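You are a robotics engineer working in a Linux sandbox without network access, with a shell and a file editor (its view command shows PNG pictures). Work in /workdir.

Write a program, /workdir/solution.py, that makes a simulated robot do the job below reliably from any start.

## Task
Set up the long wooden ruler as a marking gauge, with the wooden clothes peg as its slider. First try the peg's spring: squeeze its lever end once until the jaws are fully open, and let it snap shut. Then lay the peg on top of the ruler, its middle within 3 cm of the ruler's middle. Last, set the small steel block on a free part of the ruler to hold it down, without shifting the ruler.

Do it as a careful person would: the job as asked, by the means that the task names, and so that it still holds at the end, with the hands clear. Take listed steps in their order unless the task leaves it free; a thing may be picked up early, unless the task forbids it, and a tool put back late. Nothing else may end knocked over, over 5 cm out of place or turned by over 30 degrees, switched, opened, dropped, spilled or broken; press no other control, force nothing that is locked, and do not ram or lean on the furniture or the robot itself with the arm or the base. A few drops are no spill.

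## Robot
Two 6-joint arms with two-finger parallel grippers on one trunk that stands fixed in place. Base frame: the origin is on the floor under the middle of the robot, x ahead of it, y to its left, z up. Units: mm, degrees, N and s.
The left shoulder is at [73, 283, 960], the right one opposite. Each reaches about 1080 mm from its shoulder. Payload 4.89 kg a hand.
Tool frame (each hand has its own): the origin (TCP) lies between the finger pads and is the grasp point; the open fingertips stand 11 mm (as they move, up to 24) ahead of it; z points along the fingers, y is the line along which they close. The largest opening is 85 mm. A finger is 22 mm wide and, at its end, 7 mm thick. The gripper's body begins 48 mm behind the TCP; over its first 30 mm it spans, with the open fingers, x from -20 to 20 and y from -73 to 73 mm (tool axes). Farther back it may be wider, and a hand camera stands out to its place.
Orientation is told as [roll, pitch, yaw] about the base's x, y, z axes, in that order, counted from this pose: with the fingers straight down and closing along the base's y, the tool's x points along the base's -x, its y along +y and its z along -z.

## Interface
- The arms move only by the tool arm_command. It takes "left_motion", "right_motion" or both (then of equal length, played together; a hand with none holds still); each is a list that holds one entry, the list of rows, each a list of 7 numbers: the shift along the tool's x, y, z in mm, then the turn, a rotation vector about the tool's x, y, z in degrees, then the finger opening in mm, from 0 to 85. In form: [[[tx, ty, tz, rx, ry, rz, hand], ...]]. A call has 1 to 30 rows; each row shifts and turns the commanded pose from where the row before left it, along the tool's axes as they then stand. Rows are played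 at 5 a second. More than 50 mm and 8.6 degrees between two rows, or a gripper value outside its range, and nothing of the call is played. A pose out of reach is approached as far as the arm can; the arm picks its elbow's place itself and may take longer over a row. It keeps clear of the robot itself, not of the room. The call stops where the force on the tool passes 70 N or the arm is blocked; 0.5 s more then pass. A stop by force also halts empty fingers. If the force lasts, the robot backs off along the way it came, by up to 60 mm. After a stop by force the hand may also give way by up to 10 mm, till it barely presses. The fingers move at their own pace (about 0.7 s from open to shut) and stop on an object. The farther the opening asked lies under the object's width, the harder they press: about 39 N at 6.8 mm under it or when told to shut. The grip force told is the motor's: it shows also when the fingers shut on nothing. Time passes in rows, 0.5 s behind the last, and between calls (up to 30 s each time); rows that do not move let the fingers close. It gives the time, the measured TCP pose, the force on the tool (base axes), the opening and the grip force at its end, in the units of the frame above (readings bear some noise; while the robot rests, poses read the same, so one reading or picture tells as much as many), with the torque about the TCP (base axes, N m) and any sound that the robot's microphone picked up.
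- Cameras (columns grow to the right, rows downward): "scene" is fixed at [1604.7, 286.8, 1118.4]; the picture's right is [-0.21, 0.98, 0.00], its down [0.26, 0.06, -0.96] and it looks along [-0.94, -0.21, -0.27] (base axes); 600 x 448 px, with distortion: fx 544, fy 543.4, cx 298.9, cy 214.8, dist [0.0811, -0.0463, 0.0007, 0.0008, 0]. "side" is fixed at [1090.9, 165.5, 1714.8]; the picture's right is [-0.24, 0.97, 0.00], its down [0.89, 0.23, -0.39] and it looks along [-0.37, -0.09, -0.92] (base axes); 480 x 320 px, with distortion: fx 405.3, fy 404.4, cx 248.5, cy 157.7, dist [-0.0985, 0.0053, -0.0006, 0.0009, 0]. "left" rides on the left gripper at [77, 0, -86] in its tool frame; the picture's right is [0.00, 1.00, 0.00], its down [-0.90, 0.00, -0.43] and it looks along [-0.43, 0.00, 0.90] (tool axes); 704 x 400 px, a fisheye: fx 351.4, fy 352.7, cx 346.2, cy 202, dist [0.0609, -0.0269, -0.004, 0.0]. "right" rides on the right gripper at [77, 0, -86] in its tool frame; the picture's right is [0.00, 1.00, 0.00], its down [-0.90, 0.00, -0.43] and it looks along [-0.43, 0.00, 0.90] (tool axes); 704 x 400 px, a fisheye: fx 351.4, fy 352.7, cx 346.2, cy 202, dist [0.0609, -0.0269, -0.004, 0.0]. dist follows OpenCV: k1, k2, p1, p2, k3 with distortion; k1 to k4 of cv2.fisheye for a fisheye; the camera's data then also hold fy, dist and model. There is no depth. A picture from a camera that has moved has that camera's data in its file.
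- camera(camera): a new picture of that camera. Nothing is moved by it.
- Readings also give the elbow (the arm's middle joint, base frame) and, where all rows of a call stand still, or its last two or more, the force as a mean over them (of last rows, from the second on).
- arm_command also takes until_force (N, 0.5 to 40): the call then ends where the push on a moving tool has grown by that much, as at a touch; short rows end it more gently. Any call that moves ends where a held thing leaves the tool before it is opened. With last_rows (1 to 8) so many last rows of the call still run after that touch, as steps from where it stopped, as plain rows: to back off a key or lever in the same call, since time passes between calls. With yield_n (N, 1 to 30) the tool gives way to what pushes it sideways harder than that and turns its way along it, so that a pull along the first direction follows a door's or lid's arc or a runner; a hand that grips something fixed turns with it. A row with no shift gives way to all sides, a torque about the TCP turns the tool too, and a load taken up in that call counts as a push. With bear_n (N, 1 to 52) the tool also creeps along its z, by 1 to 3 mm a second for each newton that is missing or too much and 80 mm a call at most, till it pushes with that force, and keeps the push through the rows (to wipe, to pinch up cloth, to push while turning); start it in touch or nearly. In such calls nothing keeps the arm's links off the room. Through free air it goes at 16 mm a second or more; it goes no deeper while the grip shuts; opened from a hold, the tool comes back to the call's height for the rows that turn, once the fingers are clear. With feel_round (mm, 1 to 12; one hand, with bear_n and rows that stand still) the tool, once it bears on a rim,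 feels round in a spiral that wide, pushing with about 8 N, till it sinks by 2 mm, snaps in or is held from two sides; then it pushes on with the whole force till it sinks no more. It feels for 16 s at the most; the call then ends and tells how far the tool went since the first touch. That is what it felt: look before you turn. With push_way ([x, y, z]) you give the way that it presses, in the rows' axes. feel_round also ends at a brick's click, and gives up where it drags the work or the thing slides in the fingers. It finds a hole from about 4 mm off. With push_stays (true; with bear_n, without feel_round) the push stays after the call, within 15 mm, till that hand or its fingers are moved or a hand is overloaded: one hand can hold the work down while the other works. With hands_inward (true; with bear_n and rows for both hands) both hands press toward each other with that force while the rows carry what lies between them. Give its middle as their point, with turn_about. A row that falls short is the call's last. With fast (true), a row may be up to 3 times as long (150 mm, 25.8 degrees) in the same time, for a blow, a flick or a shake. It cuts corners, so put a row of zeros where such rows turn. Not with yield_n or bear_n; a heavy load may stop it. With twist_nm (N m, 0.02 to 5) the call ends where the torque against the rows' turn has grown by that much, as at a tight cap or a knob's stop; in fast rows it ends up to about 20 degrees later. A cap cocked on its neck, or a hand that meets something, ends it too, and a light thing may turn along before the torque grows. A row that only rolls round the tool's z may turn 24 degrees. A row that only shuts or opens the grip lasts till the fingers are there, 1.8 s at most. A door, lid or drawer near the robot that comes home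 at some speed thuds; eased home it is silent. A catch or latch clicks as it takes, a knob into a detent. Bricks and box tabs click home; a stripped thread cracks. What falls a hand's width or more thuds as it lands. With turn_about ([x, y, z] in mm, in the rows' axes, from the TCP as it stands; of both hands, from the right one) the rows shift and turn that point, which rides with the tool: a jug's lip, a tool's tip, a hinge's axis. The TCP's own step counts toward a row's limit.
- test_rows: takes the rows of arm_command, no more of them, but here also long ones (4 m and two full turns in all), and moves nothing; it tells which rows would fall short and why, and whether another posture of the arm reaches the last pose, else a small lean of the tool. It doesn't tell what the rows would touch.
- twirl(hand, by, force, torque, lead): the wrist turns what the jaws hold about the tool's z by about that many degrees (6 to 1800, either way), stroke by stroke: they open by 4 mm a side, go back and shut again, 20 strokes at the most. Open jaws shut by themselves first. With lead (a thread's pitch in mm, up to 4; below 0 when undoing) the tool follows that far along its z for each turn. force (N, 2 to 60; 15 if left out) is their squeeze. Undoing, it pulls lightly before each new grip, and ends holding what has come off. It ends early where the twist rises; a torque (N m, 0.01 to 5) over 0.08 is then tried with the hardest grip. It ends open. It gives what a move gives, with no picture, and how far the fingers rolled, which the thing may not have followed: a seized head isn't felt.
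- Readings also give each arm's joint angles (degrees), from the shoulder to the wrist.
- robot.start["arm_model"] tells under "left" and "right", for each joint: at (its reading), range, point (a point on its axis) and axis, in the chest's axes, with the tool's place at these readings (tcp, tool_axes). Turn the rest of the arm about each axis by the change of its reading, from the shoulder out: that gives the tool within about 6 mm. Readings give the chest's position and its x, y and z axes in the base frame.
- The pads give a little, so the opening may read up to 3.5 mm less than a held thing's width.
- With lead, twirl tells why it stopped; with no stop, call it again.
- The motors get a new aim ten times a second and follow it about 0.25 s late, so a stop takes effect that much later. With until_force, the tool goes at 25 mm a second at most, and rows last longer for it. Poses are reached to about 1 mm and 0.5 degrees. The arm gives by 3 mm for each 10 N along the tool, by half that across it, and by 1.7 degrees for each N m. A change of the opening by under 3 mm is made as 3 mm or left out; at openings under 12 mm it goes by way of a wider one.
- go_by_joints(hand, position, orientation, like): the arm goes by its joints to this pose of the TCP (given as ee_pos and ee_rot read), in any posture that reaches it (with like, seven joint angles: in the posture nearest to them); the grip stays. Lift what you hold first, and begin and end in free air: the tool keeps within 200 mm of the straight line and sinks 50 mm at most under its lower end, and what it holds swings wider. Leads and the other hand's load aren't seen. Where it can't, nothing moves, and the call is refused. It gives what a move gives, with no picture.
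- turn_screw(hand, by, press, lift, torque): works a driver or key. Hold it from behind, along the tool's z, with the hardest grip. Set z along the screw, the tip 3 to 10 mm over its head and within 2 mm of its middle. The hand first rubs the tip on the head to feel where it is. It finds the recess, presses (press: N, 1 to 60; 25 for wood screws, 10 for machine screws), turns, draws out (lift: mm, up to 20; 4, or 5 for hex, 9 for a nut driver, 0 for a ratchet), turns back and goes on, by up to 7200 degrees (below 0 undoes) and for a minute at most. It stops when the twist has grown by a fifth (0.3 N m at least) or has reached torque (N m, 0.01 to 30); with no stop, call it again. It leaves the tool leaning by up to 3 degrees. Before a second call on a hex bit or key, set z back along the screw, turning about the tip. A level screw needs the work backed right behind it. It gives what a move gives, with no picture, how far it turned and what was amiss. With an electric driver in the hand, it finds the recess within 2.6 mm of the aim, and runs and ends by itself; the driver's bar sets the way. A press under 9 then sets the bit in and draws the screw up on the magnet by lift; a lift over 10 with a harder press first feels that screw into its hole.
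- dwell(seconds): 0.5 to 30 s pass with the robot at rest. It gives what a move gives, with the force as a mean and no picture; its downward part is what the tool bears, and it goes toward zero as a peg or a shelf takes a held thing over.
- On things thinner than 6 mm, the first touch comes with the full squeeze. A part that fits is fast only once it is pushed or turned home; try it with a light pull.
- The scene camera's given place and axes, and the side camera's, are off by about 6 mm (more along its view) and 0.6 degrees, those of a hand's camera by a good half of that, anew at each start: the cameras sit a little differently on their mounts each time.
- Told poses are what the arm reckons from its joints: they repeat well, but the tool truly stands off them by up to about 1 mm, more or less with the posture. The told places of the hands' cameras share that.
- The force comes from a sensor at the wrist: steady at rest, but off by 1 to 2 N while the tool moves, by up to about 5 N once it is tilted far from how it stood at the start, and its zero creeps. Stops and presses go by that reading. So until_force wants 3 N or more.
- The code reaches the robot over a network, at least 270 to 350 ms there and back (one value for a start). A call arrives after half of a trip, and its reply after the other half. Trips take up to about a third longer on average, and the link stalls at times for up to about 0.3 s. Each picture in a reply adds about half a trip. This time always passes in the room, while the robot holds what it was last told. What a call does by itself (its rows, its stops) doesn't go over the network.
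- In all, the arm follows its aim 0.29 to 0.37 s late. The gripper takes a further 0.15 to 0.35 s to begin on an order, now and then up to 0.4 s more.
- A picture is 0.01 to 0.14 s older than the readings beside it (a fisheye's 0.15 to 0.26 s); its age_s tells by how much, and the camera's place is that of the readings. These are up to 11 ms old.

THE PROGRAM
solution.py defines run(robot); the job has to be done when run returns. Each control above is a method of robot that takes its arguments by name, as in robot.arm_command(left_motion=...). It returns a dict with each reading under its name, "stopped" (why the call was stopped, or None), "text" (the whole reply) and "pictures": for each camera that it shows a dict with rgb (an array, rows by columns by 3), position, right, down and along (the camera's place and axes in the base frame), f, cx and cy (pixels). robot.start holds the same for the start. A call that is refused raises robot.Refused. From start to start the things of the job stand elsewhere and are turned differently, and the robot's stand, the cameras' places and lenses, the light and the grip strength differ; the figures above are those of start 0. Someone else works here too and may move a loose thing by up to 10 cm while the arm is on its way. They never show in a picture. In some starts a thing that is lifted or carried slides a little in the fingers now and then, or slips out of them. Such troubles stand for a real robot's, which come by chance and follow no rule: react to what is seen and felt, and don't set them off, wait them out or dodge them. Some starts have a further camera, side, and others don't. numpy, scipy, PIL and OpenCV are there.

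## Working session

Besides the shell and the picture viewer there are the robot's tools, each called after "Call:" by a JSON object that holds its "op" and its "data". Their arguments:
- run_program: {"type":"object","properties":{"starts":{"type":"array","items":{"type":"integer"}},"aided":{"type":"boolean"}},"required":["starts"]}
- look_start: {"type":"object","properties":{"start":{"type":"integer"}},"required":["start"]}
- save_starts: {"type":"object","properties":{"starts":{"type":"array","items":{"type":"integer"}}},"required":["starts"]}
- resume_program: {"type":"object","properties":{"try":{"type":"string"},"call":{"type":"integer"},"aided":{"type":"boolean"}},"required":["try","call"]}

Start 0 reads:
time: 0.0
left_ee_pos: [648.0, 338.7, 1017.8]
left_ee_rot: [0.0, 0.0, 0.0]
left_contact_force: [0.0, 0.0, 0.0]
left_wrist_torque: [0.0, 0.0, 0.0]
left_gripper_width: 85.0
left_grip_force: 0.0
left_joint angles: [-5.2, 14.0, 0.0, 92.7, 106.7, 90.0, -5.2]
left_elbow: [162.9, 422.0, 1371.9]
right_ee_pos: [657.4, -225.1, 956.0]
right_ee_rot: [0.0, 0.0, 0.0]
right_contact_force: [0.0, 0.0, 0.0]
right_wrist_torque: [0.0, 0.0, 0.0]
right_gripper_width: 85.0
right_grip_force: 0.0
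right_joint angles: [5.8, 21.4, 0.0, 92.3, 113.8, 90.0, 5.8]
right_elbow: [213.0, -397.1, 1355.9]
chest position: [-0.0, -0.0, 959.9]
chest axes: [[1.0, -0.0002, 0.0], [0.0002, 1.0, 0.0], [0.0, 0.0, 1.0]]
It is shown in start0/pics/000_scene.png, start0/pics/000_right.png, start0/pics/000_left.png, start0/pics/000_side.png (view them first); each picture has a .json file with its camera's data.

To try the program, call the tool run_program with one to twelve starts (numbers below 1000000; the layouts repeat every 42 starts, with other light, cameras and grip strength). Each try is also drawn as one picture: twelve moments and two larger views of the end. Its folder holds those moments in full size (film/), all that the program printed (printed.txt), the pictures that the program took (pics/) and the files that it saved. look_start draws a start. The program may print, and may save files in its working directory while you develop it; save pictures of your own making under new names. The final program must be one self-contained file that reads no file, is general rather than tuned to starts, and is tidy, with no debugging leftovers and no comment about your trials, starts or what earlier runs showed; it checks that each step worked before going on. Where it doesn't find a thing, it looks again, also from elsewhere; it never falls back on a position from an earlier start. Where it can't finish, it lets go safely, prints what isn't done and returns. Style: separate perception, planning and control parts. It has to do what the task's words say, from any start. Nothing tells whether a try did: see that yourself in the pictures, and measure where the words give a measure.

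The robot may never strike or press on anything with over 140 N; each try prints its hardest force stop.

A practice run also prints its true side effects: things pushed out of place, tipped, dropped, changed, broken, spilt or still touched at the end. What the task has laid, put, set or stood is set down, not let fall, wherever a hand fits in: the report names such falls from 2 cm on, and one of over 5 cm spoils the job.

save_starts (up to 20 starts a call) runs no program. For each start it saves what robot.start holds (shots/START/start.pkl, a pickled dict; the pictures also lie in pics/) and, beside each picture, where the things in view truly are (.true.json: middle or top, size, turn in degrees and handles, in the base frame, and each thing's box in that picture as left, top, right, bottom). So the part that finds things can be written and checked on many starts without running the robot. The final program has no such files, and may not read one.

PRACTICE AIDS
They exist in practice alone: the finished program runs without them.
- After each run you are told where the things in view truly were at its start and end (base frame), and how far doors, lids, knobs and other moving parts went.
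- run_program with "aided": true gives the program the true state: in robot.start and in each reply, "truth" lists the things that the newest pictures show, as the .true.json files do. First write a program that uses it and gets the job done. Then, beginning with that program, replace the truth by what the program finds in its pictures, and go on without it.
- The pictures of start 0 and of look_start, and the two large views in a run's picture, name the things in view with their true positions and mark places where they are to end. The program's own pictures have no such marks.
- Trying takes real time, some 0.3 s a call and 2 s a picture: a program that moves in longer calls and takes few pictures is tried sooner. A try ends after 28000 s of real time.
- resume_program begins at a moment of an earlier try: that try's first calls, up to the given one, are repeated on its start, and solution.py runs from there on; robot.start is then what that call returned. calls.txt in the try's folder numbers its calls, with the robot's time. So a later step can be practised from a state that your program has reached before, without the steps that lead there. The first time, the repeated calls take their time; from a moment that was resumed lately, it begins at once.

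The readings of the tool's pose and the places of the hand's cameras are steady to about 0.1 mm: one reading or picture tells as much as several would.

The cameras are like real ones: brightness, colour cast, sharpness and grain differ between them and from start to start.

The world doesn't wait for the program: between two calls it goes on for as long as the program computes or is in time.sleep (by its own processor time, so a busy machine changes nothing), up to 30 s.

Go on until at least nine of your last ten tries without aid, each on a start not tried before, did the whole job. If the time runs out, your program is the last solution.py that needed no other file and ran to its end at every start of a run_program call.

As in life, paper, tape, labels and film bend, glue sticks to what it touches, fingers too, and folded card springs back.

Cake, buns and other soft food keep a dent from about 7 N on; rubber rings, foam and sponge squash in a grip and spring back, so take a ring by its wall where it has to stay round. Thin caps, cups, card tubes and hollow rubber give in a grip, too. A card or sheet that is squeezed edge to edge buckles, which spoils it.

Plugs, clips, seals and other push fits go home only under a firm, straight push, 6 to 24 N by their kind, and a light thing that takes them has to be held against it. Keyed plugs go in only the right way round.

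```bash
cd /workdir; ls -laR . | head -50; for f in start0/pics/*.json; do echo $f; cat $f; echo; done; nproc; python3 -c "import cv2, scipy, numpy; print(cv2.__version__, scipy.__version__, numpy.__version__)"; pip list 2>/dev/null
```

```text
.:
total 16
drwxr-xr-x  4 agent agent 4096 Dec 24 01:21 .
drwxr-xr-x 22 root  root  4096 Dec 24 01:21 ..
drwxr-xr-x  2 agent agent 4096 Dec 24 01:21 pics
drwxr-xr-x  3 agent agent 4096 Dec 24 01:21 start0

./pics:
total 8
drwxr-xr-x 2 agent agent 4096 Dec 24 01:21 .
drwxr-xr-x 4 agent agent 4096 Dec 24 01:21 ..

./start0:
total 12
drwxr-xr-x 3 agent agent 4096 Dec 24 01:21 .
drwxr-xr-x 4 agent agent 4096 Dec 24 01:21 ..
drwxr-xr-x 2 agent agent 4096 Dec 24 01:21 pics

./start0/pics:
total 1328
drwxr-xr-x 2 agent agent   4096 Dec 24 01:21 .
drwxr-xr-x 3 agent agent   4096 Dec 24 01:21 ..
-rw-r--r-- 1 agent agent    266 Jan  1  1970 000_left.json
-rw-r--r-- 1 agent agent 321004 Jan  1  1970 000_left.png
-rw-r--r-- 1 agent agent    268 Jan  1  1970 000_right.json
-rw-r--r-- 1 agent agent 383589 Jan  1  1970 000_right.png
-rw-r--r-- 1 agent agent    272 Jan  1  1970 000_scene.json
-rw-r--r-- 1 agent agent 382639 Jan  1  1970 000_scene.png
-rw-r--r-- 1 agent agent    275 Jan  1  1970 000_side.json
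-rw-r--r-- 1 agent agent 239121 Jan  1  1970 000_side.png
start0/pics/000_left.json
{"position": [571.1, 338.9, 1104.2], "right": [-0.0013, 1.0, -0.0015], "down": [0.903, 0.0017, 0.4297], "along": [0.4297, -0.0008, -0.903], "f": 351.4, "cx": 346.2, "cy": 202.0, "fy": 352.7, "dist": [0.0609, -0.0269, -0.004, 0.0], "model": "fisheye", "age_s": 0.253}
start0/pics/000_right.json
{"position": [580.5, -225.2, 1042.0], "right": [-0.0012, 1.0, -0.0015], "down": [0.9027, 0.0017, 0.4301], "along": [0.4301, -0.0008, -0.9027], "f": 351.4, "cx": 346.2, "cy": 202.0, "fy": 352.7, "dist": [0.0609, -0.0269, -0.004, 0.0], "model": "fisheye", "age_s": 0.22}
start0/pics/000_scene.json
{"position": [1604.7, 286.8, 1118.4], "right": [-0.2132, 0.977, 0.0], "down": [0.2629, 0.0574, -0.9631], "along": [-0.941, -0.2054, -0.269], "f": 544.0, "cx": 298.9, "cy": 214.8, "fy": 543.4, "dist": [0.0811, -0.0463, 0.0007, 0.0008, 0], "model": "radial", "age_s": 0.094}
start0/pics/000_side.json
{"position": [1090.9, 165.5, 1714.8], "right": [-0.2441, 0.9697, 0.0], "down": [0.8946, 0.2252, -0.386], "along": [-0.3743, -0.0942, -0.9225], "f": 405.3, "cx": 248.5, "cy": 157.7, "fy": 404.4, "dist": [-0.0985, 0.0053, -0.0006, 0.0009, 0], "model": "radial", "age_s": 0.094}
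2
4.12.0 1.16.1 2.3.5
```

View /workdir/start0/pics/000_scene.png

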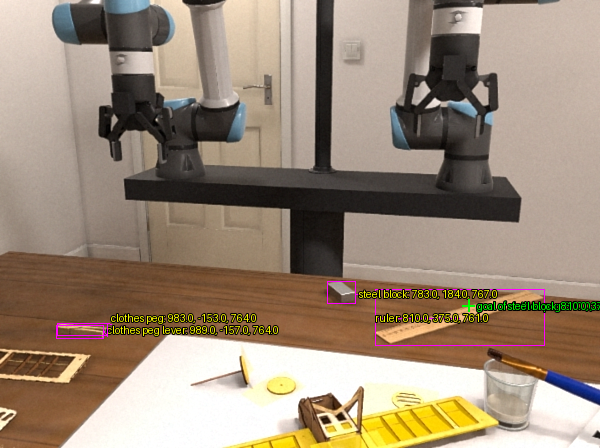

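View /workdir/start0/pics/000_right.png

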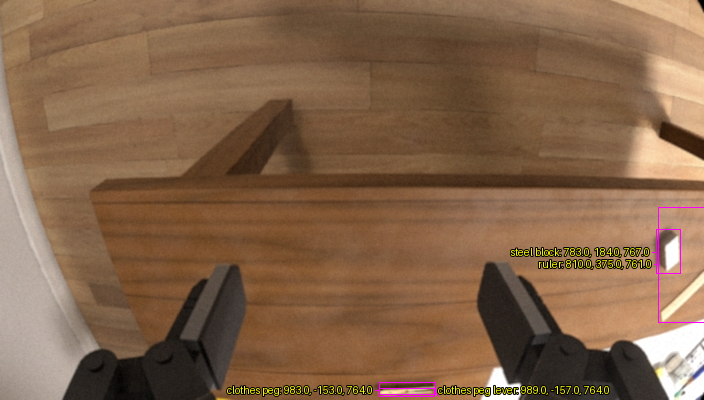

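View /workdir/start0/pics/000_left.png

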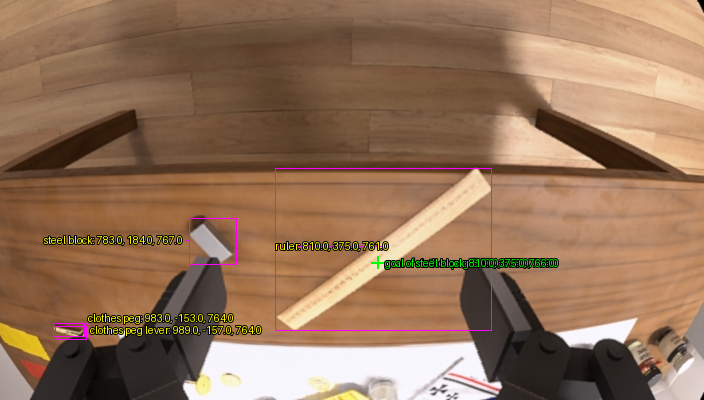

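View /workdir/start0/pics/000_side.png

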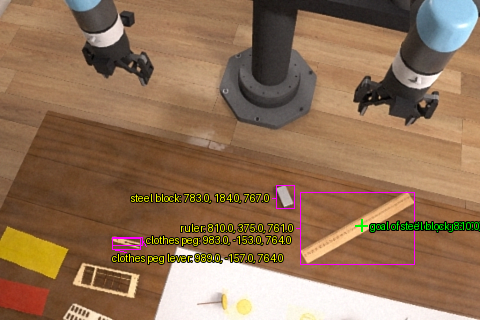

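Call:
{"op": "save_starts", "data": {"starts": [0,1,2,3,4,5,6,7,8,9,10,11,12,13,14,15,16,17,18,19]}}

```text
shots/0: start.pkl, pics/000_scene.true.json, pics/000_right.true.json, pics/000_left.true.json, pics/000_side.true.json
shots/1: start.pkl, pics/000_scene.true.json, pics/000_right.true.json, pics/000_left.true.json, pics/000_side.true.json
shots/2: start.pkl, pics/000_scene.true.json, pics/000_right.true.json, pics/000_left.true.json, pics/000_side.true.json
shots/3: start.pkl, pics/000_scene.true.json, pics/000_right.true.json, pics/000_left.true.json, pics/000_side.true.json
shots/4: start.pkl, pics/000_scene.true.json, pics/000_right.true.json, pics/000_left.true.json, pics/000_side.true.json
shots/5: start.pkl, pics/000_scene.true.json, pics/000_right.true.json, pics/000_left.true.json, pics/000_side.true.json
shots/6: start.pkl, pics/000_scene.true.json, pics/000_right.true.json, pics/000_left.true.json, pics/000_side.true.json
shots/7: start.pkl, pics/000_scene.true.json, pics/000_right.true.json, pics/000_left.true.json, pics/000_side.true.json
shots/8: start.pkl, pics/000_scene.true.json, pics/000_right.true.json, pics/000_left.true.json, pics/000_side.true.json
shots/9: start.pkl, pics/000_scene.true.json, pics/000_right.true.json, pics/000_left.true.json, pics/000_side.true.json
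shots/10: start.pkl, pics/000_scene.true.json, pics/000_right.true.json, pics/000_left.true.json, pics/000_side.true.json
shots/11: start.pkl, pics/000_scene.true.json, pics/000_right.true.json, pics/000_left.true.json, pics/000_side.true.json
shots/12: start.pkl, pics/000_scene.true.json, pics/000_right.true.json, pics/000_left.true.json, pics/000_side.true.json
shots/13: start.pkl, pics/000_scene.true.json, pics/000_right.true.json, pics/000_left.true.json, pics/000_side.true.json
shots/14: start.pkl, pics/000_scene.true.json, pics/000_right.true.json, pics/000_left.true.json, pics/000_side.true.json
shots/15: start.pkl, pics/000_scene.true.json, pics/000_right.true.json, pics/000_left.true.json, pics/000_side.true.json
shots/16: start.pkl, pics/000_scene.true.json, pics/000_right.true.json, pics/000_left.true.json, pics/000_side.true.json
shots/17: start.pkl, pics/000_scene.true.json, pics/000_right.true.json, pics/000_left.true.json, pics/000_side.true.json
shots/18: start.pkl, pics/000_scene.true.json, pics/000_right.true.json, pics/000_left.true.json, pics/000_side.true.json
shots/19: start.pkl, pics/000_scene.true.json, pics/000_right.true.json, pics/000_left.true.json, pics/000_side.true.json
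```

```bash
cd /workdir; ls shots/0 shots/0/pics; cat shots/0/pics/000_side.true.json; echo; cat shots/0/pics/000_scene.true.json; python3 -c "
import pickle,pprint
s=pickle.load(open('shots/0/start.pkl','rb'))
for k,v in s.items():
    if k=='pictures':
        for c,p in v.items(): print(c,{a:(b if a!='rgb' else b.shape) for a,b in p.items()})
    else: print(k,':',repr(v))
"
```

```text
shots/0:
pics
start.pkl

shots/0/pics:
000_left.json
000_left.png
000_left.true.json
000_right.json
000_right.png
000_right.true.json
000_scene.json
000_scene.png
000_scene.true.json
000_side.json
000_side.png
000_side.true.json
{"time_s": 0.0, "things": [{"name": "clothes peg lever", "centre": [989.0, -157.0, 764.0], "handles": [[992.0, -123.0, 764.0]], "moves": "turns", "axis": [0.0, 0.0, 1.0], "pivot": [986.0, -153.0, 764.0], "now": -0.0, "shut_open": [0.0, 14.0], "box": [112, 238, 140, 249]}, {"name": "clothes peg", "centre": [983.0, -153.0, 764.0], "size": [72.0, 6.0, 9.0], "yaw": -90.0, "tilt": 0, "foot_top_z": [760.0, 769.0], "box": [112, 237, 142, 245]}, {"name": "ruler", "centre": [810.0, 375.0, 761.0], "size": [312.0, 34.0, 3.0], "yaw": 132.0, "tilt": 0, "foot_top_z": [760.0, 763.0], "box": [300, 192, 414, 264]}, {"name": "steel block", "centre": [783.0, 184.0, 767.0], "size": [25.0, 50.0, 15.0], "yaw": 125.0, "tilt": 0, "foot_top_z": [760.0, 775.0], "box": [276, 185, 294, 208]}]}
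{"time_s": 0.0, "things": [{"name": "clothes peg lever", "centre": [989.0, -157.0, 764.0], "handles": [[992.0, -123.0, 764.0]], "moves": "turns", "axis": [0.0, 0.0, 1.0], "pivot": [986.0, -153.0, 764.0], "now": -0.0, "shut_open": [0.0, 14.0], "box": [56, 325, 103, 338]}, {"name": "clothes peg", "centre": [983.0, -153.0, 764.0], "size": [72.0, 6.0, 9.0], "yaw": -90.0, "tilt": 0, "foot_top_z": [760.0, 769.0], "box": [57, 323, 107, 335]}, {"name": "ruler", "centre": [810.0, 375.0, 761.0], "size": [312.0, 34.0, 3.0], "yaw": 132.0, "tilt": 0, "foot_top_z": [760.0, 763.0], "box": [375, 289, 544, 345]}, {"name": "steel block", "centre": [783.0, 184.0, 767.0], "size": [25.0, 50.0, 15.0], "yaw": 125.0, "tilt": 0, "foot_top_z": [760.0, 775.0], "box": [327, 281, 355, 303]}]}stopped : None
text : 'time: 0.0\nleft_ee_pos: [648.0, 338.7, 1017.8]\nleft_ee_rot: [0.0, 0.0, 0.0]\nleft_contact_force: [0.0, 0.0, 0.0]\nleft_wrist_torque: [0.0, 0.0, 0.0]\nleft_gripper_width: 85.0\nleft_grip_force: 0.0\nleft_joint angles: [-5.2, 14.0, 0.0, 92.7, 106.7, 90.0, -5.2]\nleft_elbow: [162.9, 422.0, 1371.9]\nright_ee_pos: [657.4, -225.1, 956.0]\nright_ee_rot: [0.0, 0.0, 0.0]\nright_contact_force: [0.0, 0.0, 0.0]\nright_wrist_torque: [0.0, 0.0, 0.0]\nright_gripper_width: 85.0\nright_grip_force: 0.0\nright_joint angles: [5.8, 21.4, 0.0, 92.3, 113.8, 90.0, 5.8]\nright_elbow: [213.0, -397.1, 1355.9]\nchest position: [-0.0, -0.0, 959.9]\nchest axes: [[1.0, -0.0002, 0.0], [0.0002, 1.0, 0.0], [0.0, 0.0, 1.0]]'
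time : 0.0
left_ee_pos : [648.0, 338.7, 1017.8]
left_ee_rot : [0.0, 0.0, 0.0]
left_contact_force : [0.0, 0.0, 0.0]
left_wrist_torque : [0.0, 0.0, 0.0]
left_gripper_width : 85.0
left_grip_force : 0.0
left_joint angles : [-5.2, 14.0, 0.0, 92.7, 106.7, 90.0, -5.2]
left_elbow : [162.9, 422.0, 1371.9]
right_ee_pos : [657.4, -225.1, 956.0]
right_ee_rot : [0.0, 0.0, 0.0]
right_contact_force : [0.0, 0.0, 0.0]
right_wrist_torque : [0.0, 0.0, 0.0]
right_gripper_width : 85.0
right_grip_force : 0.0
right_joint angles : [5.8, 21.4, 0.0, 92.3, 113.8, 90.0, 5.8]
right_elbow : [213.0, -397.1, 1355.9]
chest position : [-0.0, -0.0, 959.9]
chest axes : [[1.0, -0.0002, 0.0], [0.0002, 1.0, 0.0], [0.0, 0.0, 1.0]]
scene {'position': array([1604.7,  286.8, 1118.4]), 'right': array([-0.2132,  0.977 ,  0.    ]), 'down': array([ 0.2629,  0.0574, -0.9631]), 'along': array([-0.941 , -0.2054, -0.269 ]), 'f': 544.0, 'cx': 298.9, 'cy': 214.8, 'fy': 543.4, 'dist': array([ 0.0811, -0.0463,  0.0007,  0.0008,  0.    ]), 'model': 'radial', 'age_s': 0.094, 'rgb': (448, 600, 3)}
right {'position': array([ 580.5, -225.2, 1042. ]), 'right': array([-0.0012,  1.    , -0.0015]), 'down': array([0.9027, 0.0017, 0.4301]), 'along': array([ 4.301e-01, -8.000e-04, -9.027e-01]), 'f': 351.4, 'cx': 346.2, 'cy': 202.0, 'fy': 352.7, 'dist': array([ 0.0609, -0.0269, -0.004 ,  0.    ]), 'model': 'fisheye', 'age_s': 0.22, 'rgb': (400, 704, 3)}
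left {'position': array([ 571.1,  338.9, 1104.2]), 'right': array([-0.0013,  1.    , -0.0015]), 'down': array([0.903 , 0.0017, 0.4297]), 'along': array([ 4.297e-01, -8.000e-04, -9.030e-01]), 'f': 351.4, 'cx': 346.2, 'cy': 202.0, 'fy': 352.7, 'dist': array([ 0.0609, -0.0269, -0.004 ,  0.    ]), 'model': 'fisheye', 'age_s': 0.253, 'rgb': (400, 704, 3)}
side {'position': array([1090.9,  165.5, 1714.8]), 'right': array([-0.2441,  0.9697,  0.    ]), 'down': array([ 0.8946,  0.2252, -0.386 ]), 'along': array([-0.3743, -0.0942, -0.9225]), 'f': 405.3, 'cx': 248.5, 'cy': 157.7, 'fy': 404.4, 'dist': array([-0.0985,  0.0053, -0.0006,  0.0009,  0.    ]), 'model': 'radial', 'age_s': 0.094, 'rgb': (320, 480, 3)}
arm_model : {'left': {'at': [-5.19, 13.97, 0.0, 92.73, 106.68, 89.97, -5.19], 'range': [[-170.0, 170.0], [-95.0, 112.0], [0.0, 0.0], [2.0, 164.0], [-66.0, 273.0], [-170.0, 170.0], [-175.0, 175.0]], 'point': [[60.0, 420.0, 0.0], [72.5, 282.6, 0.0], [72.5, 282.6, 0.0], [162.8, 422.3, 412.4], [536.8, 456.3, 299.8], [548.2, 329.8, 299.8], [647.8, 338.8, 199.8]], 'axis': [[0.0, 0.0, -1.0], [-0.0905, 0.9959, 0.0], [0.0, 0.0, 0.0], [-0.0905, 0.9959, 0.0], [0.0905, -0.9959, 0.0], [0.9959, 0.0905, -0.0002], [0.0002, 0.0006, 1.0]], 'slides': [False, False, False, False, False, False, False], 'tcp': [647.8, 338.7, 57.8], 'tool_axes': [[-1.0, -0.0001, 0.0002], [-0.0001, 1.0, -0.0006], [-0.0002, -0.0006, -1.0]]}, 'right': {'at': [5.78, 21.4, 0.0, 92.34, 113.77, 90.03, 5.79], 'range': [[-170.0, 170.0], [-95.0, 112.0], [0.0, 0.0], [2.0, 164.0], [-66.0, 273.0], [-170.0, 170.0], [-175.0, 175.0]], 'point': [[60.0, -420.0, 0.0], [46.1, -282.7, 0.0], [46.1, -282.7, 0.0], [213.6, -397.4, 395.7], [570.6, -361.3, 237.9], [557.8, -234.9, 237.9], [657.3, -224.9, 137.9]], 'axis': [[0.0, 0.0, 1.0], [-0.1007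, 0.9949, 0.0], [0.0, 0.0, 0.0], [-0.1007, 0.9949, 0.0], [0.1007, -0.9949, 0.0], [-0.9949, -0.1007, -0.0005], [0.0006, -0.0004, -1.0]], 'slides': [False, False, False, False, False, False, False], 'tcp': [657.4, -225.0, -4.1], 'tool_axes': [[-1.0, 0.0001, -0.0006], [0.0001, 1.0, -0.0004], [0.0006, -0.0004, -1.0]]}}
```

```bash
cd /workdir; cat > summ.py <<'E'
import pickle,json,glob,sys,os
for d in sorted(glob.glob('shots/*'),key=lambda x:int(x.split('/')[1])):
    s=pickle.load(open(d+'/start.pkl','rb'))
    T={}
    for f in glob.glob(d+'/pics/*.true.json'):
        for t in json.load(open(f))['things']:
            T.setdefault(t['name'],t).setdefault('cams',[]).append(f.split('_')[-1].split('.')[0])
    print(d,list(s['pictures']),s['left_ee_pos'],s['left_ee_rot'],s['right_ee_pos'],s['right_ee_rot'],s['chest position'],'scene',s['pictures']['scene']['position'],s['pictures']['scene']['rgb'].shape)
    for n,t in sorted(T.items()): print('    ',n,t['centre'],t.get('size'),t.get('yaw'),t.get('foot_top_z'),t.get('handles',''),t.get('pivot',''),t.get('axis',''),t.get('shut_open',''),sorted(t['cams']))
E
python3 summ.py
```

```text
shots/0 ['scene', 'right', 'left', 'side'] [648.0, 338.7, 1017.8] [0.0, 0.0, 0.0] [657.4, -225.1, 956.0] [0.0, 0.0, 0.0] [-0.0, -0.0, 959.9] scene [1604.7  286.8 1118.4] (448, 600, 3)
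     clothes peg [983.0, -153.0, 764.0] [72.0, 6.0, 9.0] -90.0 [760.0, 769.0]     ['left', 'right', 'scene', 'side']
     clothes peg lever [989.0, -157.0, 764.0] None None None [[992.0, -123.0, 764.0]] [986.0, -153.0, 764.0] [0.0, 0.0, 1.0] [0.0, 14.0] ['left', 'right', 'scene', 'side']
     ruler [810.0, 375.0, 761.0] [312.0, 34.0, 3.0] 132.0 [760.0, 763.0]     ['left', 'right', 'scene', 'side']
     steel block [783.0, 184.0, 767.0] [25.0, 50.0, 15.0] 125.0 [760.0, 775.0]     ['left', 'right', 'scene', 'side']
shots/1 ['scene', 'right', 'left', 'side'] [645.6, 398.0, 1058.0] [0.0, 0.0, 0.0] [595.5, -169.7, 959.2] [0.0, 0.0, 0.0] [0.1, 0.1, 960.1] scene [ 952.9 -586.3 1103.1] (448, 600, 3)
     clothes peg [881.0, -25.0, 764.0] [72.0, 6.0, 9.0] -90.0 [760.0, 769.0]     ['left', 'right', 'scene', 'side']
     clothes peg lever [887.0, -29.0, 764.0] None None None [[890.0, 5.0, 764.0]] [884.0, -25.0, 764.0] [0.0, 0.0, 1.0] [0.0, 14.0] ['left', 'right', 'scene', 'side']
     ruler [757.0, 366.0, 761.0] [312.0, 34.0, 3.0] 85.0 [760.0, 763.0]     ['left', 'right', 'scene', 'side']
     steel block [720.0, 91.0, 767.0] [25.0, 50.0, 15.0] -73.0 [760.0, 775.0]     ['left', 'right', 'scene', 'side']
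shots/2 ['scene', 'right', 'left', 'side'] [620.3, 213.2, 1059.6] [0.0, 0.0, 0.0] [605.8, -325.2, 1029.9] [0.0, 0.0, 0.0] [0.1, -0.1, 959.9] scene [1206.9 -587.8 1112.9] (448, 600, 3)
     clothes peg [804.0, -199.0, 764.0] [72.0, 6.0, 9.0] -90.0 [760.0, 769.0]     ['left', 'right', 'scene', 'side']
     clothes peg lever [810.0, -203.0, 764.0] None None None [[813.0, -169.0, 764.0]] [807.0, -199.0, 764.0] [0.0, 0.0, 1.0] [0.0, 14.0] ['left', 'right', 'scene', 'side']
     ruler [740.0, 173.0, 761.0] [312.0, 34.0, 3.0] -84.0 [760.0, 763.0]     ['left', 'right', 'scene', 'side']
     steel block [882.0, -106.0, 767.0] [25.0, 50.0, 15.0] -6.0 [760.0, 775.0]     ['left', 'right', 'scene', 'side']
shots/3 ['scene', 'right', 'left', 'side'] [659.0, 365.3, 1033.6] [0.0, 0.0, 0.0] [536.6, -161.7, 998.6] [0.0, 0.0, 0.0] [0.2, 0.0, 960.0] scene [1452.5  111.6 1148.2] (448, 600, 3)
     clothes peg [661.0, -53.0, 764.0] [72.0, 6.0, 9.0] -90.0 [760.0, 769.0]     ['left', 'right', 'scene', 'side']
     clothes peg lever [667.0, -57.0, 764.0] None None None [[670.0, -23.0, 764.0]] [664.0, -53.0, 764.0] [0.0, 0.0, 1.0] [0.0, 14.0] ['left', 'right', 'scene', 'side']
     paste glass [1007.0, 399.0, 788.0] [53.0, 52.0, 56.0] -90.0 [760.0, 816.0]     ['left', 'right', 'scene', 'side']
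     rudder [1005.0, 297.0, 761.0] [35.0, 42.0, 2.0] -88.0 [760.0, 761.0]     ['left', 'right', 'scene', 'side']
     ruler [793.0, 424.0, 761.0] [312.0, 34.0, 3.0] -100.0 [760.0, 763.0]     ['left', 'right', 'scene', 'side']
     steel block [751.0, 192.0, 767.0] [25.0, 50.0, 15.0] -27.0 [760.0, 775.0]     ['left', 'right', 'scene', 'side']
shots/4 ['scene', 'right', 'left', 'side'] [701.4, 272.7, 978.0] [-0.1, 0.1, 0.1] [563.8, -237.0, 1057.7] [0.0, 0.0, 0.0] [-0.0, 0.0, 959.9] scene [1043.1 -586.4 1124. ] (448, 600, 3)
     clothes peg [677.0, -126.0, 764.0] [72.0, 6.0, 9.0] -90.0 [760.0, 769.0]     ['left', 'right', 'scene', 'side']
     clothes peg lever [683.0, -130.0, 764.0] None None None [[686.0, -96.0, 764.0]] [680.0, -126.0, 764.0] [0.0, 0.0, 1.0] [0.0, 14.0] ['left', 'right', 'scene', 'side']
     paste brush [1033.0, 420.0, 799.0] [305.0, 18.0, 14.0] -101.0 [757.0, 841.0]     ['left', 'right', 'scene', 'side']
     paste glass [1007.0, 299.0, 788.0] [53.0, 52.0, 56.0] -90.0 [760.0, 816.0]     ['left', 'right', 'scene', 'side']
     rudder [1005.0, 197.0, 761.0] [35.0, 42.0, 2.0] -88.0 [760.0, 761.0]     ['left', 'right', 'scene', 'side']
     ruler [716.0, 234.0, 761.0] [312.0, 34.0, 3.0] -110.0 [760.0, 763.0]     ['left', 'right', 'scene', 'side']
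     steel block [854.0, -3.0, 767.0] [25.0, 50.0, 15.0] -13.0 [760.0, 775.0]     ['left', 'right', 'scene', 'side']
     tissue scrap [1005.0, 9.0, 780.0] None None None     ['left', 'right', 'scene', 'side']
     tissue square [1011.0, 189.0, 761.0] None None None     ['left', 'right', 'scene', 'side']
shots/5 ['scene', 'right', 'left', 'side'] [531.1, 179.4, 1040.5] [0.0, 0.0, 0.0] [701.3, -312.5, 1028.0] [0.0, 0.0, 0.0] [0.1, 0.1, 960.0] scene [1261.5  439.7 1108.3] (448, 600, 3)
     clothes peg [826.0, -139.0, 764.0] [72.0, 6.0, 9.0] -90.0 [760.0, 769.0]     ['left', 'right', 'scene', 'side']
     clothes peg lever [832.0, -143.0, 764.0] None None None [[835.0, -109.0, 764.0]] [829.0, -139.0, 764.0] [0.0, 0.0, 1.0] [0.0, 14.0] ['left', 'right', 'scene', 'side']
     ruler [758.0, 3.0, 761.0] [312.0, 34.0, 3.0] 92.0 [760.0, 763.0]     ['left', 'right', 'scene', 'side']
     steel block [888.0, 17.0, 767.0] [25.0, 50.0, 15.0] 149.0 [760.0, 775.0]     ['left', 'right', 'scene', 'side']
     wing frame [1030.0, -220.0, 762.0] [150.0, 53.0, 6.0] -86.0 [756.0, 768.0]     ['left', 'right', 'scene', 'side']
     wing tissue [1020.0, -425.0, 760.0] None None None     ['left', 'right', 'scene', 'side']
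shots/6 ['scene', 'right', 'left', 'side'] [655.2, 228.6, 1047.5] [0.0, 0.0, 0.0] [522.4, -324.1, 1001.7] [0.0, 0.0, 0.0] [0.1, 0.2, 959.9] scene [ 928.6  757.8 1236.2] (448, 600, 3)
     clothes peg [937.0, -364.0, 764.0] [72.0, 6.0, 9.0] -90.0 [760.0, 769.0]     ['left', 'right', 'scene', 'side']
     clothes peg lever [943.0, -368.0, 764.0] None None None [[946.0, -334.0, 764.0]] [940.0, -364.0, 764.0] [0.0, 0.0, 1.0] [0.0, 14.0] ['left', 'right', 'scene', 'side']
     ruler [877.0, 256.0, 761.0] [312.0, 34.0, 3.0] -157.0 [760.0, 763.0]     ['left', 'right', 'scene', 'side']
     steel block [1050.0, -191.0, 767.0] [25.0, 50.0, 15.0] -122.0 [760.0, 775.0]     ['left', 'right', 'scene', 'side']
shots/7 ['scene', 'right', 'left', 'side'] [536.2, 164.2, 1029.5] [0.0, 0.0, -0.1] [599.4, -246.2, 974.6] [0.0, 0.0, 0.0] [0.0, 0.2, 960.0] scene [1507.8  -87.8 1179.4] (448, 600, 3)
     clothes peg [956.0, -112.0, 764.0] [72.0, 6.0, 9.0] -90.0 [760.0, 769.0]     ['left', 'right', 'scene', 'side']
     clothes peg lever [962.0, -116.0, 764.0] None None None [[965.0, -82.0, 764.0]] [959.0, -112.0, 764.0] [0.0, 0.0, 1.0] [0.0, 14.0] ['left', 'right', 'scene', 'side']
     ruler [808.0, 10.0, 761.0] [312.0, 34.0, 3.0] -19.0 [760.0, 763.0]     ['left', 'right', 'scene', 'side']
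     steel block [793.0, -112.0, 767.0] [25.0, 50.0, 15.0] -40.0 [760.0, 775.0]     ['left', 'right', 'scene', 'side']
shots/8 ['scene', 'right', 'left', 'side'] [635.7, 277.2, 1014.5] [0.0, 0.0, 0.0] [590.1, -152.0, 955.4] [0.0, 0.0, 0.0] [-0.1, -0.1, 960.0] scene [1399.7  180.4 1132.6] (448, 600, 3)
     clothes peg [746.0, 45.0, 764.0] [72.0, 6.0, 9.0] -90.0 [760.0, 769.0]     ['left', 'right', 'scene', 'side']
     clothes peg lever [752.0, 41.0, 764.0] None None None [[755.0, 75.0, 764.0]] [749.0, 45.0, 764.0] [0.0, 0.0, 1.0] [0.0, 14.0] ['left', 'right', 'scene', 'side']
     ruler [780.0, 262.0, 761.0] [312.0, 34.0, 3.0] 90.0 [760.0, 763.0]     ['left', 'right', 'scene', 'side']
     steel block [728.0, -85.0, 767.0] [25.0, 50.0, 15.0] 80.0 [760.0, 775.0]     ['left', 'right', 'scene', 'side']
shots/9 ['scene', 'right', 'left', 'side'] [683.3, 193.9, 968.4] [0.0, 0.0, 0.0] [663.1, -398.4, 993.2] [0.0, -0.1, 0.0] [0.0, 0.1, 959.9] scene [1365.7 -678.9 1142.6] (448, 600, 3)
     clothes peg [1046.0, -263.0, 764.0] [72.0, 6.0, 9.0] -90.0 [760.0, 769.0]     ['left', 'right', 'scene', 'side']
     clothes peg lever [1052.0, -267.0, 764.0] None None None [[1055.0, -233.0, 764.0]] [1049.0, -263.0, 764.0] [0.0, 0.0, 1.0] [0.0, 14.0] ['left', 'right', 'scene', 'side']
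     ruler [1026.0, 50.0, 761.0] [312.0, 34.0, 3.0] -88.0 [760.0, 763.0]     ['left', 'right', 'scene', 'side']
     steel block [779.0, 92.0, 767.0] [25.0, 50.0, 15.0] 152.0 [760.0, 775.0]     ['left', 'right', 'scene', 'side']
shots/10 ['scene', 'right', 'left', 'side'] [520.3, 288.8, 966.9] [0.0, 0.0, 0.0] [680.6, -176.5, 999.2] [0.0, 0.0, 0.0] [0.2, 0.1, 960.0] scene [1478.8 -196.2 1244. ] (448, 600, 3)
     clothes peg [764.0, -57.0, 764.0] [72.0, 6.0, 9.0] -90.0 [760.0, 769.0]     ['left', 'right', 'scene', 'side']
     clothes peg lever [770.0, -61.0, 764.0] None None None [[773.0, -27.0, 764.0]] [767.0, -57.0, 764.0] [0.0, 0.0, 1.0] [0.0, 14.0] ['left', 'right', 'scene', 'side']
     ruler [842.0, 435.0, 761.0] [312.0, 34.0, 3.0] 96.0 [760.0, 763.0]     ['left', 'right', 'scene', 'side']
     steel block [1044.0, -50.0, 767.0] [25.0, 50.0, 15.0] 15.0 [760.0, 775.0]     ['left', 'right', 'scene', 'side']
shots/11 ['scene', 'right', 'left', 'side'] [651.5, 222.7, 979.7] [0.0, 0.0, 0.0] [578.9, -267.8, 955.8] [-0.1, 0.1, 0.0] [0.0, 0.1, 959.9] scene [ 1.6061e+03 -1.5000e+00  1.2507e+03] (448, 600, 3)
     clothes peg [835.0, -89.0, 764.0] [72.0, 6.0, 9.0] -90.0 [760.0, 769.0]     ['left', 'right', 'scene', 'side']
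     clothes peg lever [841.0, -93.0, 764.0] None None None [[844.0, -59.0, 764.0]] [838.0, -89.0, 764.0] [0.0, 0.0, 1.0] [0.0, 14.0] ['left', 'right', 'scene', 'side']
     ruler [946.0, 307.0, 761.0] [312.0, 34.0, 3.0] 62.0 [760.0, 763.0]     ['left', 'right', 'scene', 'side']
     steel block [937.0, -123.0, 767.0] [25.0, 50.0, 15.0] -56.0 [760.0, 775.0]     ['left', 'right', 'scene', 'side']
shots/12 ['scene', 'right', 'left', 'side'] [578.0, 211.1, 959.8] [0.0, 0.0, 0.0] [648.8, -291.3, 1052.1] [0.0, 0.0, 0.0] [-0.0, 0.2, 960.0] scene [ 157.7 -512.5 1110.7] (448, 600, 3)
     clothes peg [881.0, -186.0, 764.0] [72.0, 6.0, 9.0] -90.0 [760.0, 769.0]     ['left', 'right', 'scene', 'side']
     clothes peg lever [887.0, -190.0, 764.0] None None None [[890.0, -156.0, 764.0]] [884.0, -186.0, 764.0] [0.0, 0.0, 1.0] [0.0, 14.0] ['left', 'right', 'scene', 'side']
     ruler [790.0, 347.0, 761.0] [312.0, 34.0, 3.0] 51.0 [760.0, 763.0]     ['left', 'right', 'scene', 'side']
     steel block [829.0, 155.0, 767.0] [25.0, 50.0, 15.0] -122.0 [760.0, 775.0]     ['left', 'right', 'scene', 'side']
shots/13 ['scene', 'right', 'left', 'side'] [624.8, 391.9, 1045.3] [0.2, 0.0, -0.1] [539.4, -152.0, 1025.8] [0.0, 0.0, 0.0] [-0.0, 0.0, 960.1] scene [1413.4 -147.4 1166. ] (448, 600, 3)
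     clothes peg [735.0, 11.0, 764.0] [72.0, 6.0, 9.0] -90.0 [760.0, 769.0]     ['left', 'right', 'scene', 'side']
     clothes peg lever [741.0, 7.0, 764.0] None None None [[744.0, 41.0, 764.0]] [738.0, 11.0, 764.0] [0.0, 0.0, 1.0] [0.0, 14.0] ['left', 'right', 'scene', 'side']
     ruler [921.0, 71.0, 761.0] [312.0, 34.0, 3.0] -88.0 [760.0, 763.0]     ['left', 'right', 'scene', 'side']
     steel block [855.0, 225.0, 767.0] [25.0, 50.0, 15.0] 118.0 [760.0, 775.0]     ['left', 'right', 'scene', 'side']
shots/14 ['scene', 'right', 'left', 'side'] [717.4, 300.9, 984.8] [0.0, 0.0, 0.0] [569.1, -267.2, 1042.8] [0.0, 0.0, 0.0] [0.1, -0.2, 960.0] scene [1456.8   38.9 1104.3] (448, 600, 3)
     clothes peg [687.0, -50.0, 764.0] [72.0, 6.0, 9.0] -90.0 [760.0, 769.0]     ['left', 'right', 'scene', 'side']
     clothes peg lever [693.0, -54.0, 764.0] None None None [[696.0, -20.0, 764.0]] [690.0, -50.0, 764.0] [0.0, 0.0, 1.0] [0.0, 14.0] ['left', 'right', 'scene', 'side']
     paste brush [1033.0, 420.0, 799.0] [305.0, 18.0, 14.0] -101.0 [757.0, 841.0]     ['left', 'right', 'scene', 'side']
     paste glass [1007.0, 299.0, 788.0] [53.0, 52.0, 56.0] -90.0 [760.0, 816.0]     ['left', 'right', 'scene', 'side']
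     rudder [1005.0, 197.0, 761.0] [35.0, 42.0, 2.0] -88.0 [760.0, 761.0]     ['left', 'right', 'scene', 'side']
     ruler [869.0, 35.0, 761.0] [312.0, 34.0, 3.0] 66.0 [760.0, 763.0]     ['left', 'right', 'scene', 'side']
     steel block [903.0, -163.0, 767.0] [25.0, 50.0, 15.0] -30.0 [760.0, 775.0]     ['left', 'right', 'scene', 'side']
     tissue scrap [1014.0, 46.0, 762.0] None None None     ['left', 'right', 'scene', 'side']
     tissue square [1011.0, 189.0, 761.0] None None None     ['left', 'right', 'scene', 'side']
     wheel [1006.0, 53.0, 761.0] [34.0, 34.0, 2.0] -70.0 [760.0, 762.0]     ['left', 'right', 'scene', 'side']
shots/15 ['scene', 'right', 'left', 'side'] [578.6, 187.3, 987.5] [0.0, 0.0, 0.0] [665.0, -405.0, 1032.2] [0.0, 0.0, 0.1] [-0.1, 0.1, 959.9] scene [1333.3  597.  1069.9] (448, 600, 3)
     clothes peg [938.0, -301.0, 764.0] [72.0, 6.0, 9.0] -90.0 [760.0, 769.0]     ['left', 'right', 'scene', 'side']
     clothes peg lever [944.0, -305.0, 764.0] None None None [[947.0, -271.0, 764.0]] [941.0, -301.0, 764.0] [0.0, 0.0, 1.0] [0.0, 14.0] ['left', 'right', 'scene', 'side']
     ruler [814.0, 184.0, 761.0] [312.0, 34.0, 3.0] -77.0 [760.0, 763.0]     ['left', 'right', 'scene', 'side']
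     steel block [883.0, -99.0, 767.0] [25.0, 50.0, 15.0] -75.0 [760.0, 775.0]     ['left', 'right', 'scene', 'side']
shots/16 ['scene', 'right', 'left', 'side'] [553.7, 86.3, 1054.0] [0.0, 0.0, 0.0] [648.1, -414.0, 1010.2] [0.0, 0.0, 0.0] [-0.1, 0.1, 960.1] scene [1240.9  466.9 1135.4] (448, 600, 3)
     clothes peg [952.0, -213.0, 764.0] [72.0, 6.0, 9.0] -90.0 [760.0, 769.0]     ['left', 'right', 'scene', 'side']
     clothes peg lever [958.0, -217.0, 764.0] None None None [[961.0, -183.0, 764.0]] [955.0, -213.0, 764.0] [0.0, 0.0, 1.0] [0.0, 14.0] ['left', 'right', 'scene', 'side']
     ruler [839.0, -57.0, 761.0] [312.0, 34.0, 3.0] -173.0 [760.0, 763.0]     ['left', 'right', 'scene', 'side']
     steel block [833.0, -136.0, 767.0] [25.0, 50.0, 15.0] -146.0 [760.0, 775.0]     ['left', 'right', 'scene', 'side']
shots/17 ['scene', 'right', 'left', 'side'] [634.6, 234.4, 982.1] [0.0, 0.0, 0.0] [649.5, -325.4, 993.3] [0.0, -0.1, 0.0] [0.1, -0.0, 960.0] scene [1181.6 -650.1 1252.2] (448, 600, 3)
     clothes peg [935.0, -273.0, 764.0] [72.0, 6.0, 9.0] -90.0 [760.0, 769.0]     ['left', 'right', 'scene', 'side']
     clothes peg lever [941.0, -277.0, 764.0] None None None [[944.0, -243.0, 764.0]] [938.0, -273.0, 764.0] [0.0, 0.0, 1.0] [0.0, 14.0] ['left', 'right', 'scene', 'side']
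     paste glass [1007.0, 349.0, 788.0] [53.0, 52.0, 56.0] -90.0 [760.0, 816.0]     ['left', 'right', 'scene', 'side']
     rudder [1005.0, 247.0, 761.0] [35.0, 42.0, 2.0] -88.0 [760.0, 761.0]     ['left', 'right', 'scene', 'side']
     ruler [824.0, 332.0, 761.0] [312.0, 34.0, 3.0] 122.0 [760.0, 763.0]     ['left', 'right', 'scene', 'side']
     steel block [1022.0, -90.0, 767.0] [25.0, 50.0, 15.0] 20.0 [760.0, 775.0]     ['left', 'right', 'scene', 'side']
     tissue square [1011.0, 239.0, 761.0] None None None     ['left', 'right', 'scene', 'side']
     wing tissue [1020.0, -425.0, 760.0] None None None     ['left', 'right', 'scene', 'side']
shots/18 ['scene', 'right', 'left', 'side'] [541.7, 144.0, 1048.1] [-0.1, 0.0, 0.0] [623.2, -312.7, 1046.4] [-0.1, 0.0, 0.0] [-0.1, 0.0, 960.0] scene [1030.3 -776.9 1204.8] (448, 600, 3)
     clothes peg [888.0, -341.0, 764.0] [72.0, 6.0, 9.0] -90.0 [760.0, 769.0]     ['left', 'right', 'scene', 'side']
     clothes peg lever [894.0, -345.0, 764.0] None None None [[897.0, -311.0, 764.0]] [891.0, -341.0, 764.0] [0.0, 0.0, 1.0] [0.0, 14.0] ['left', 'right', 'scene', 'side']
     ruler [919.0, 274.0, 761.0] [312.0, 34.0, 3.0] 108.0 [760.0, 763.0]     ['left', 'right', 'scene', 'side']
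     steel block [1059.0, -136.0, 767.0] [25.0, 50.0, 15.0] -24.0 [760.0, 775.0]     ['left', 'right', 'scene', 'side']
shots/19 ['scene', 'right', 'left', 'side'] [575.3, 146.6, 978.6] [0.0, 0.0, 0.0] [584.8, -389.2, 1001.9] [0.0, 0.0, 0.0] [0.2, 0.2, 959.9] scene [1478.5  131.4 1026.6] (448, 600, 3)
     clothes peg [780.0, -298.0, 764.0] [72.0, 6.0, 9.0] -90.0 [760.0, 769.0]     ['left', 'right', 'scene', 'side']
     clothes peg lever [786.0, -302.0, 764.0] None None None [[789.0, -268.0, 764.0]] [783.0, -298.0, 764.0] [0.0, 0.0, 1.0] [0.0, 14.0] ['left', 'right', 'scene', 'side']
     ruler [782.0, 71.0, 761.0] [312.0, 34.0, 3.0] 101.0 [760.0, 763.0]     ['left', 'right', 'scene', 'side']
     steel block [885.0, -196.0, 767.0] [25.0, 50.0, 15.0] -142.0 [760.0, 775.0]     ['left', 'right', 'scene', 'side']
```

Call:
{"op": "save_starts", "data": {"starts": [20,21,22,23,24,25,26,27,28,29,30,31,32,33,34,35,36,37,38,39]}}

```text
shots/20: start.pkl, pics/000_scene.true.json, pics/000_right.true.json, pics/000_left.true.json, pics/000_side.true.json
shots/21: start.pkl, pics/000_scene.true.json, pics/000_right.true.json, pics/000_left.true.json, pics/000_side.true.json
shots/22: start.pkl, pics/000_scene.true.json, pics/000_right.true.json, pics/000_left.true.json, pics/000_side.true.json
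shots/23: start.pkl, pics/000_scene.true.json, pics/000_right.true.json, pics/000_left.true.json, pics/000_side.true.json
shots/24: start.pkl, pics/000_scene.true.json, pics/000_right.true.json, pics/000_left.true.json, pics/000_side.true.json
shots/25: start.pkl, pics/000_scene.true.json, pics/000_right.true.json, pics/000_left.true.json, pics/000_side.true.json
shots/26: start.pkl, pics/000_scene.true.json, pics/000_right.true.json, pics/000_left.true.json, pics/000_side.true.json
shots/27: start.pkl, pics/000_scene.true.json, pics/000_right.true.json, pics/000_left.true.json, pics/000_side.true.json
shots/28: start.pkl, pics/000_scene.true.json, pics/000_right.true.json, pics/000_left.true.json, pics/000_side.true.json
shots/29: start.pkl, pics/000_scene.true.json, pics/000_right.true.json, pics/000_left.true.json, pics/000_side.true.json
shots/30: start.pkl, pics/000_scene.true.json, pics/000_right.true.json, pics/000_left.true.json, pics/000_side.true.json
shots/31: start.pkl, pics/000_scene.true.json, pics/000_right.true.json, pics/000_left.true.json, pics/000_side.true.json
shots/32: start.pkl, pics/000_scene.true.json, pics/000_right.true.json, pics/000_left.true.json, pics/000_side.true.json
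shots/33: start.pkl, pics/000_scene.true.json, pics/000_right.true.json, pics/000_left.true.json, pics/000_side.true.json
shots/34: start.pkl, pics/000_scene.true.json, pics/000_right.true.json, pics/000_left.true.json, pics/000_side.true.json
shots/35: start.pkl, pics/000_scene.true.json, pics/000_right.true.json, pics/000_left.true.json, pics/000_side.true.json
shots/36: start.pkl, pics/000_scene.true.json, pics/000_right.true.json, pics/000_left.true.json, pics/000_side.true.json
shots/37: start.pkl, pics/000_scene.true.json, pics/000_right.true.json, pics/000_left.true.json, pics/000_side.true.json
shots/38: start.pkl, pics/000_scene.true.json, pics/000_right.true.json, pics/000_left.true.json, pics/000_side.true.json
shots/39: start.pkl, pics/000_scene.true.json, pics/000_right.true.json, pics/000_left.true.json, pics/000_side.true.json
```

```bash
cd /workdir; cat > mont.py <<'E'
import sys,cv2,numpy as np
def mont(files,out,cols,w=None):
    ims=[cv2.imread(f) if isinstance(f,str) else f for f in files]
    ims=[i for i in ims if i is not None]
    if w: ims=[cv2.resize(i,(w,int(i.shape[0]*w/i.shape[1])),interpolation=cv2.INTER_AREA if w<i.shape[1] else cv2.INTER_CUBIC) for i in ims]
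    H=max(i.shape[0] for i in ims);W=max(i.shape[1] for i in ims)
    rows=(len(ims)+cols-1)//cols
    M=np.zeros((rows*H,cols*W,3),np.uint8)
    for k,i in enumerate(ims): M[k//cols*H:k//cols*H+i.shape[0],k%cols*W:k%cols*W+i.shape[1]]=i
    cv2.imwrite(out,M)
if __name__=='__main__':
    mont(sys.argv[4:],sys.argv[1],int(sys.argv[2]),int(sys.argv[3]))
E
mkdir -p v; python3 mont.py v/side.png 4 480 shots/{0..15}/pics/000_side.png; python3 mont.py v/scene.png 4 480 shots/{0..11}/pics/000_scene.png
```

```text
(no output)
```

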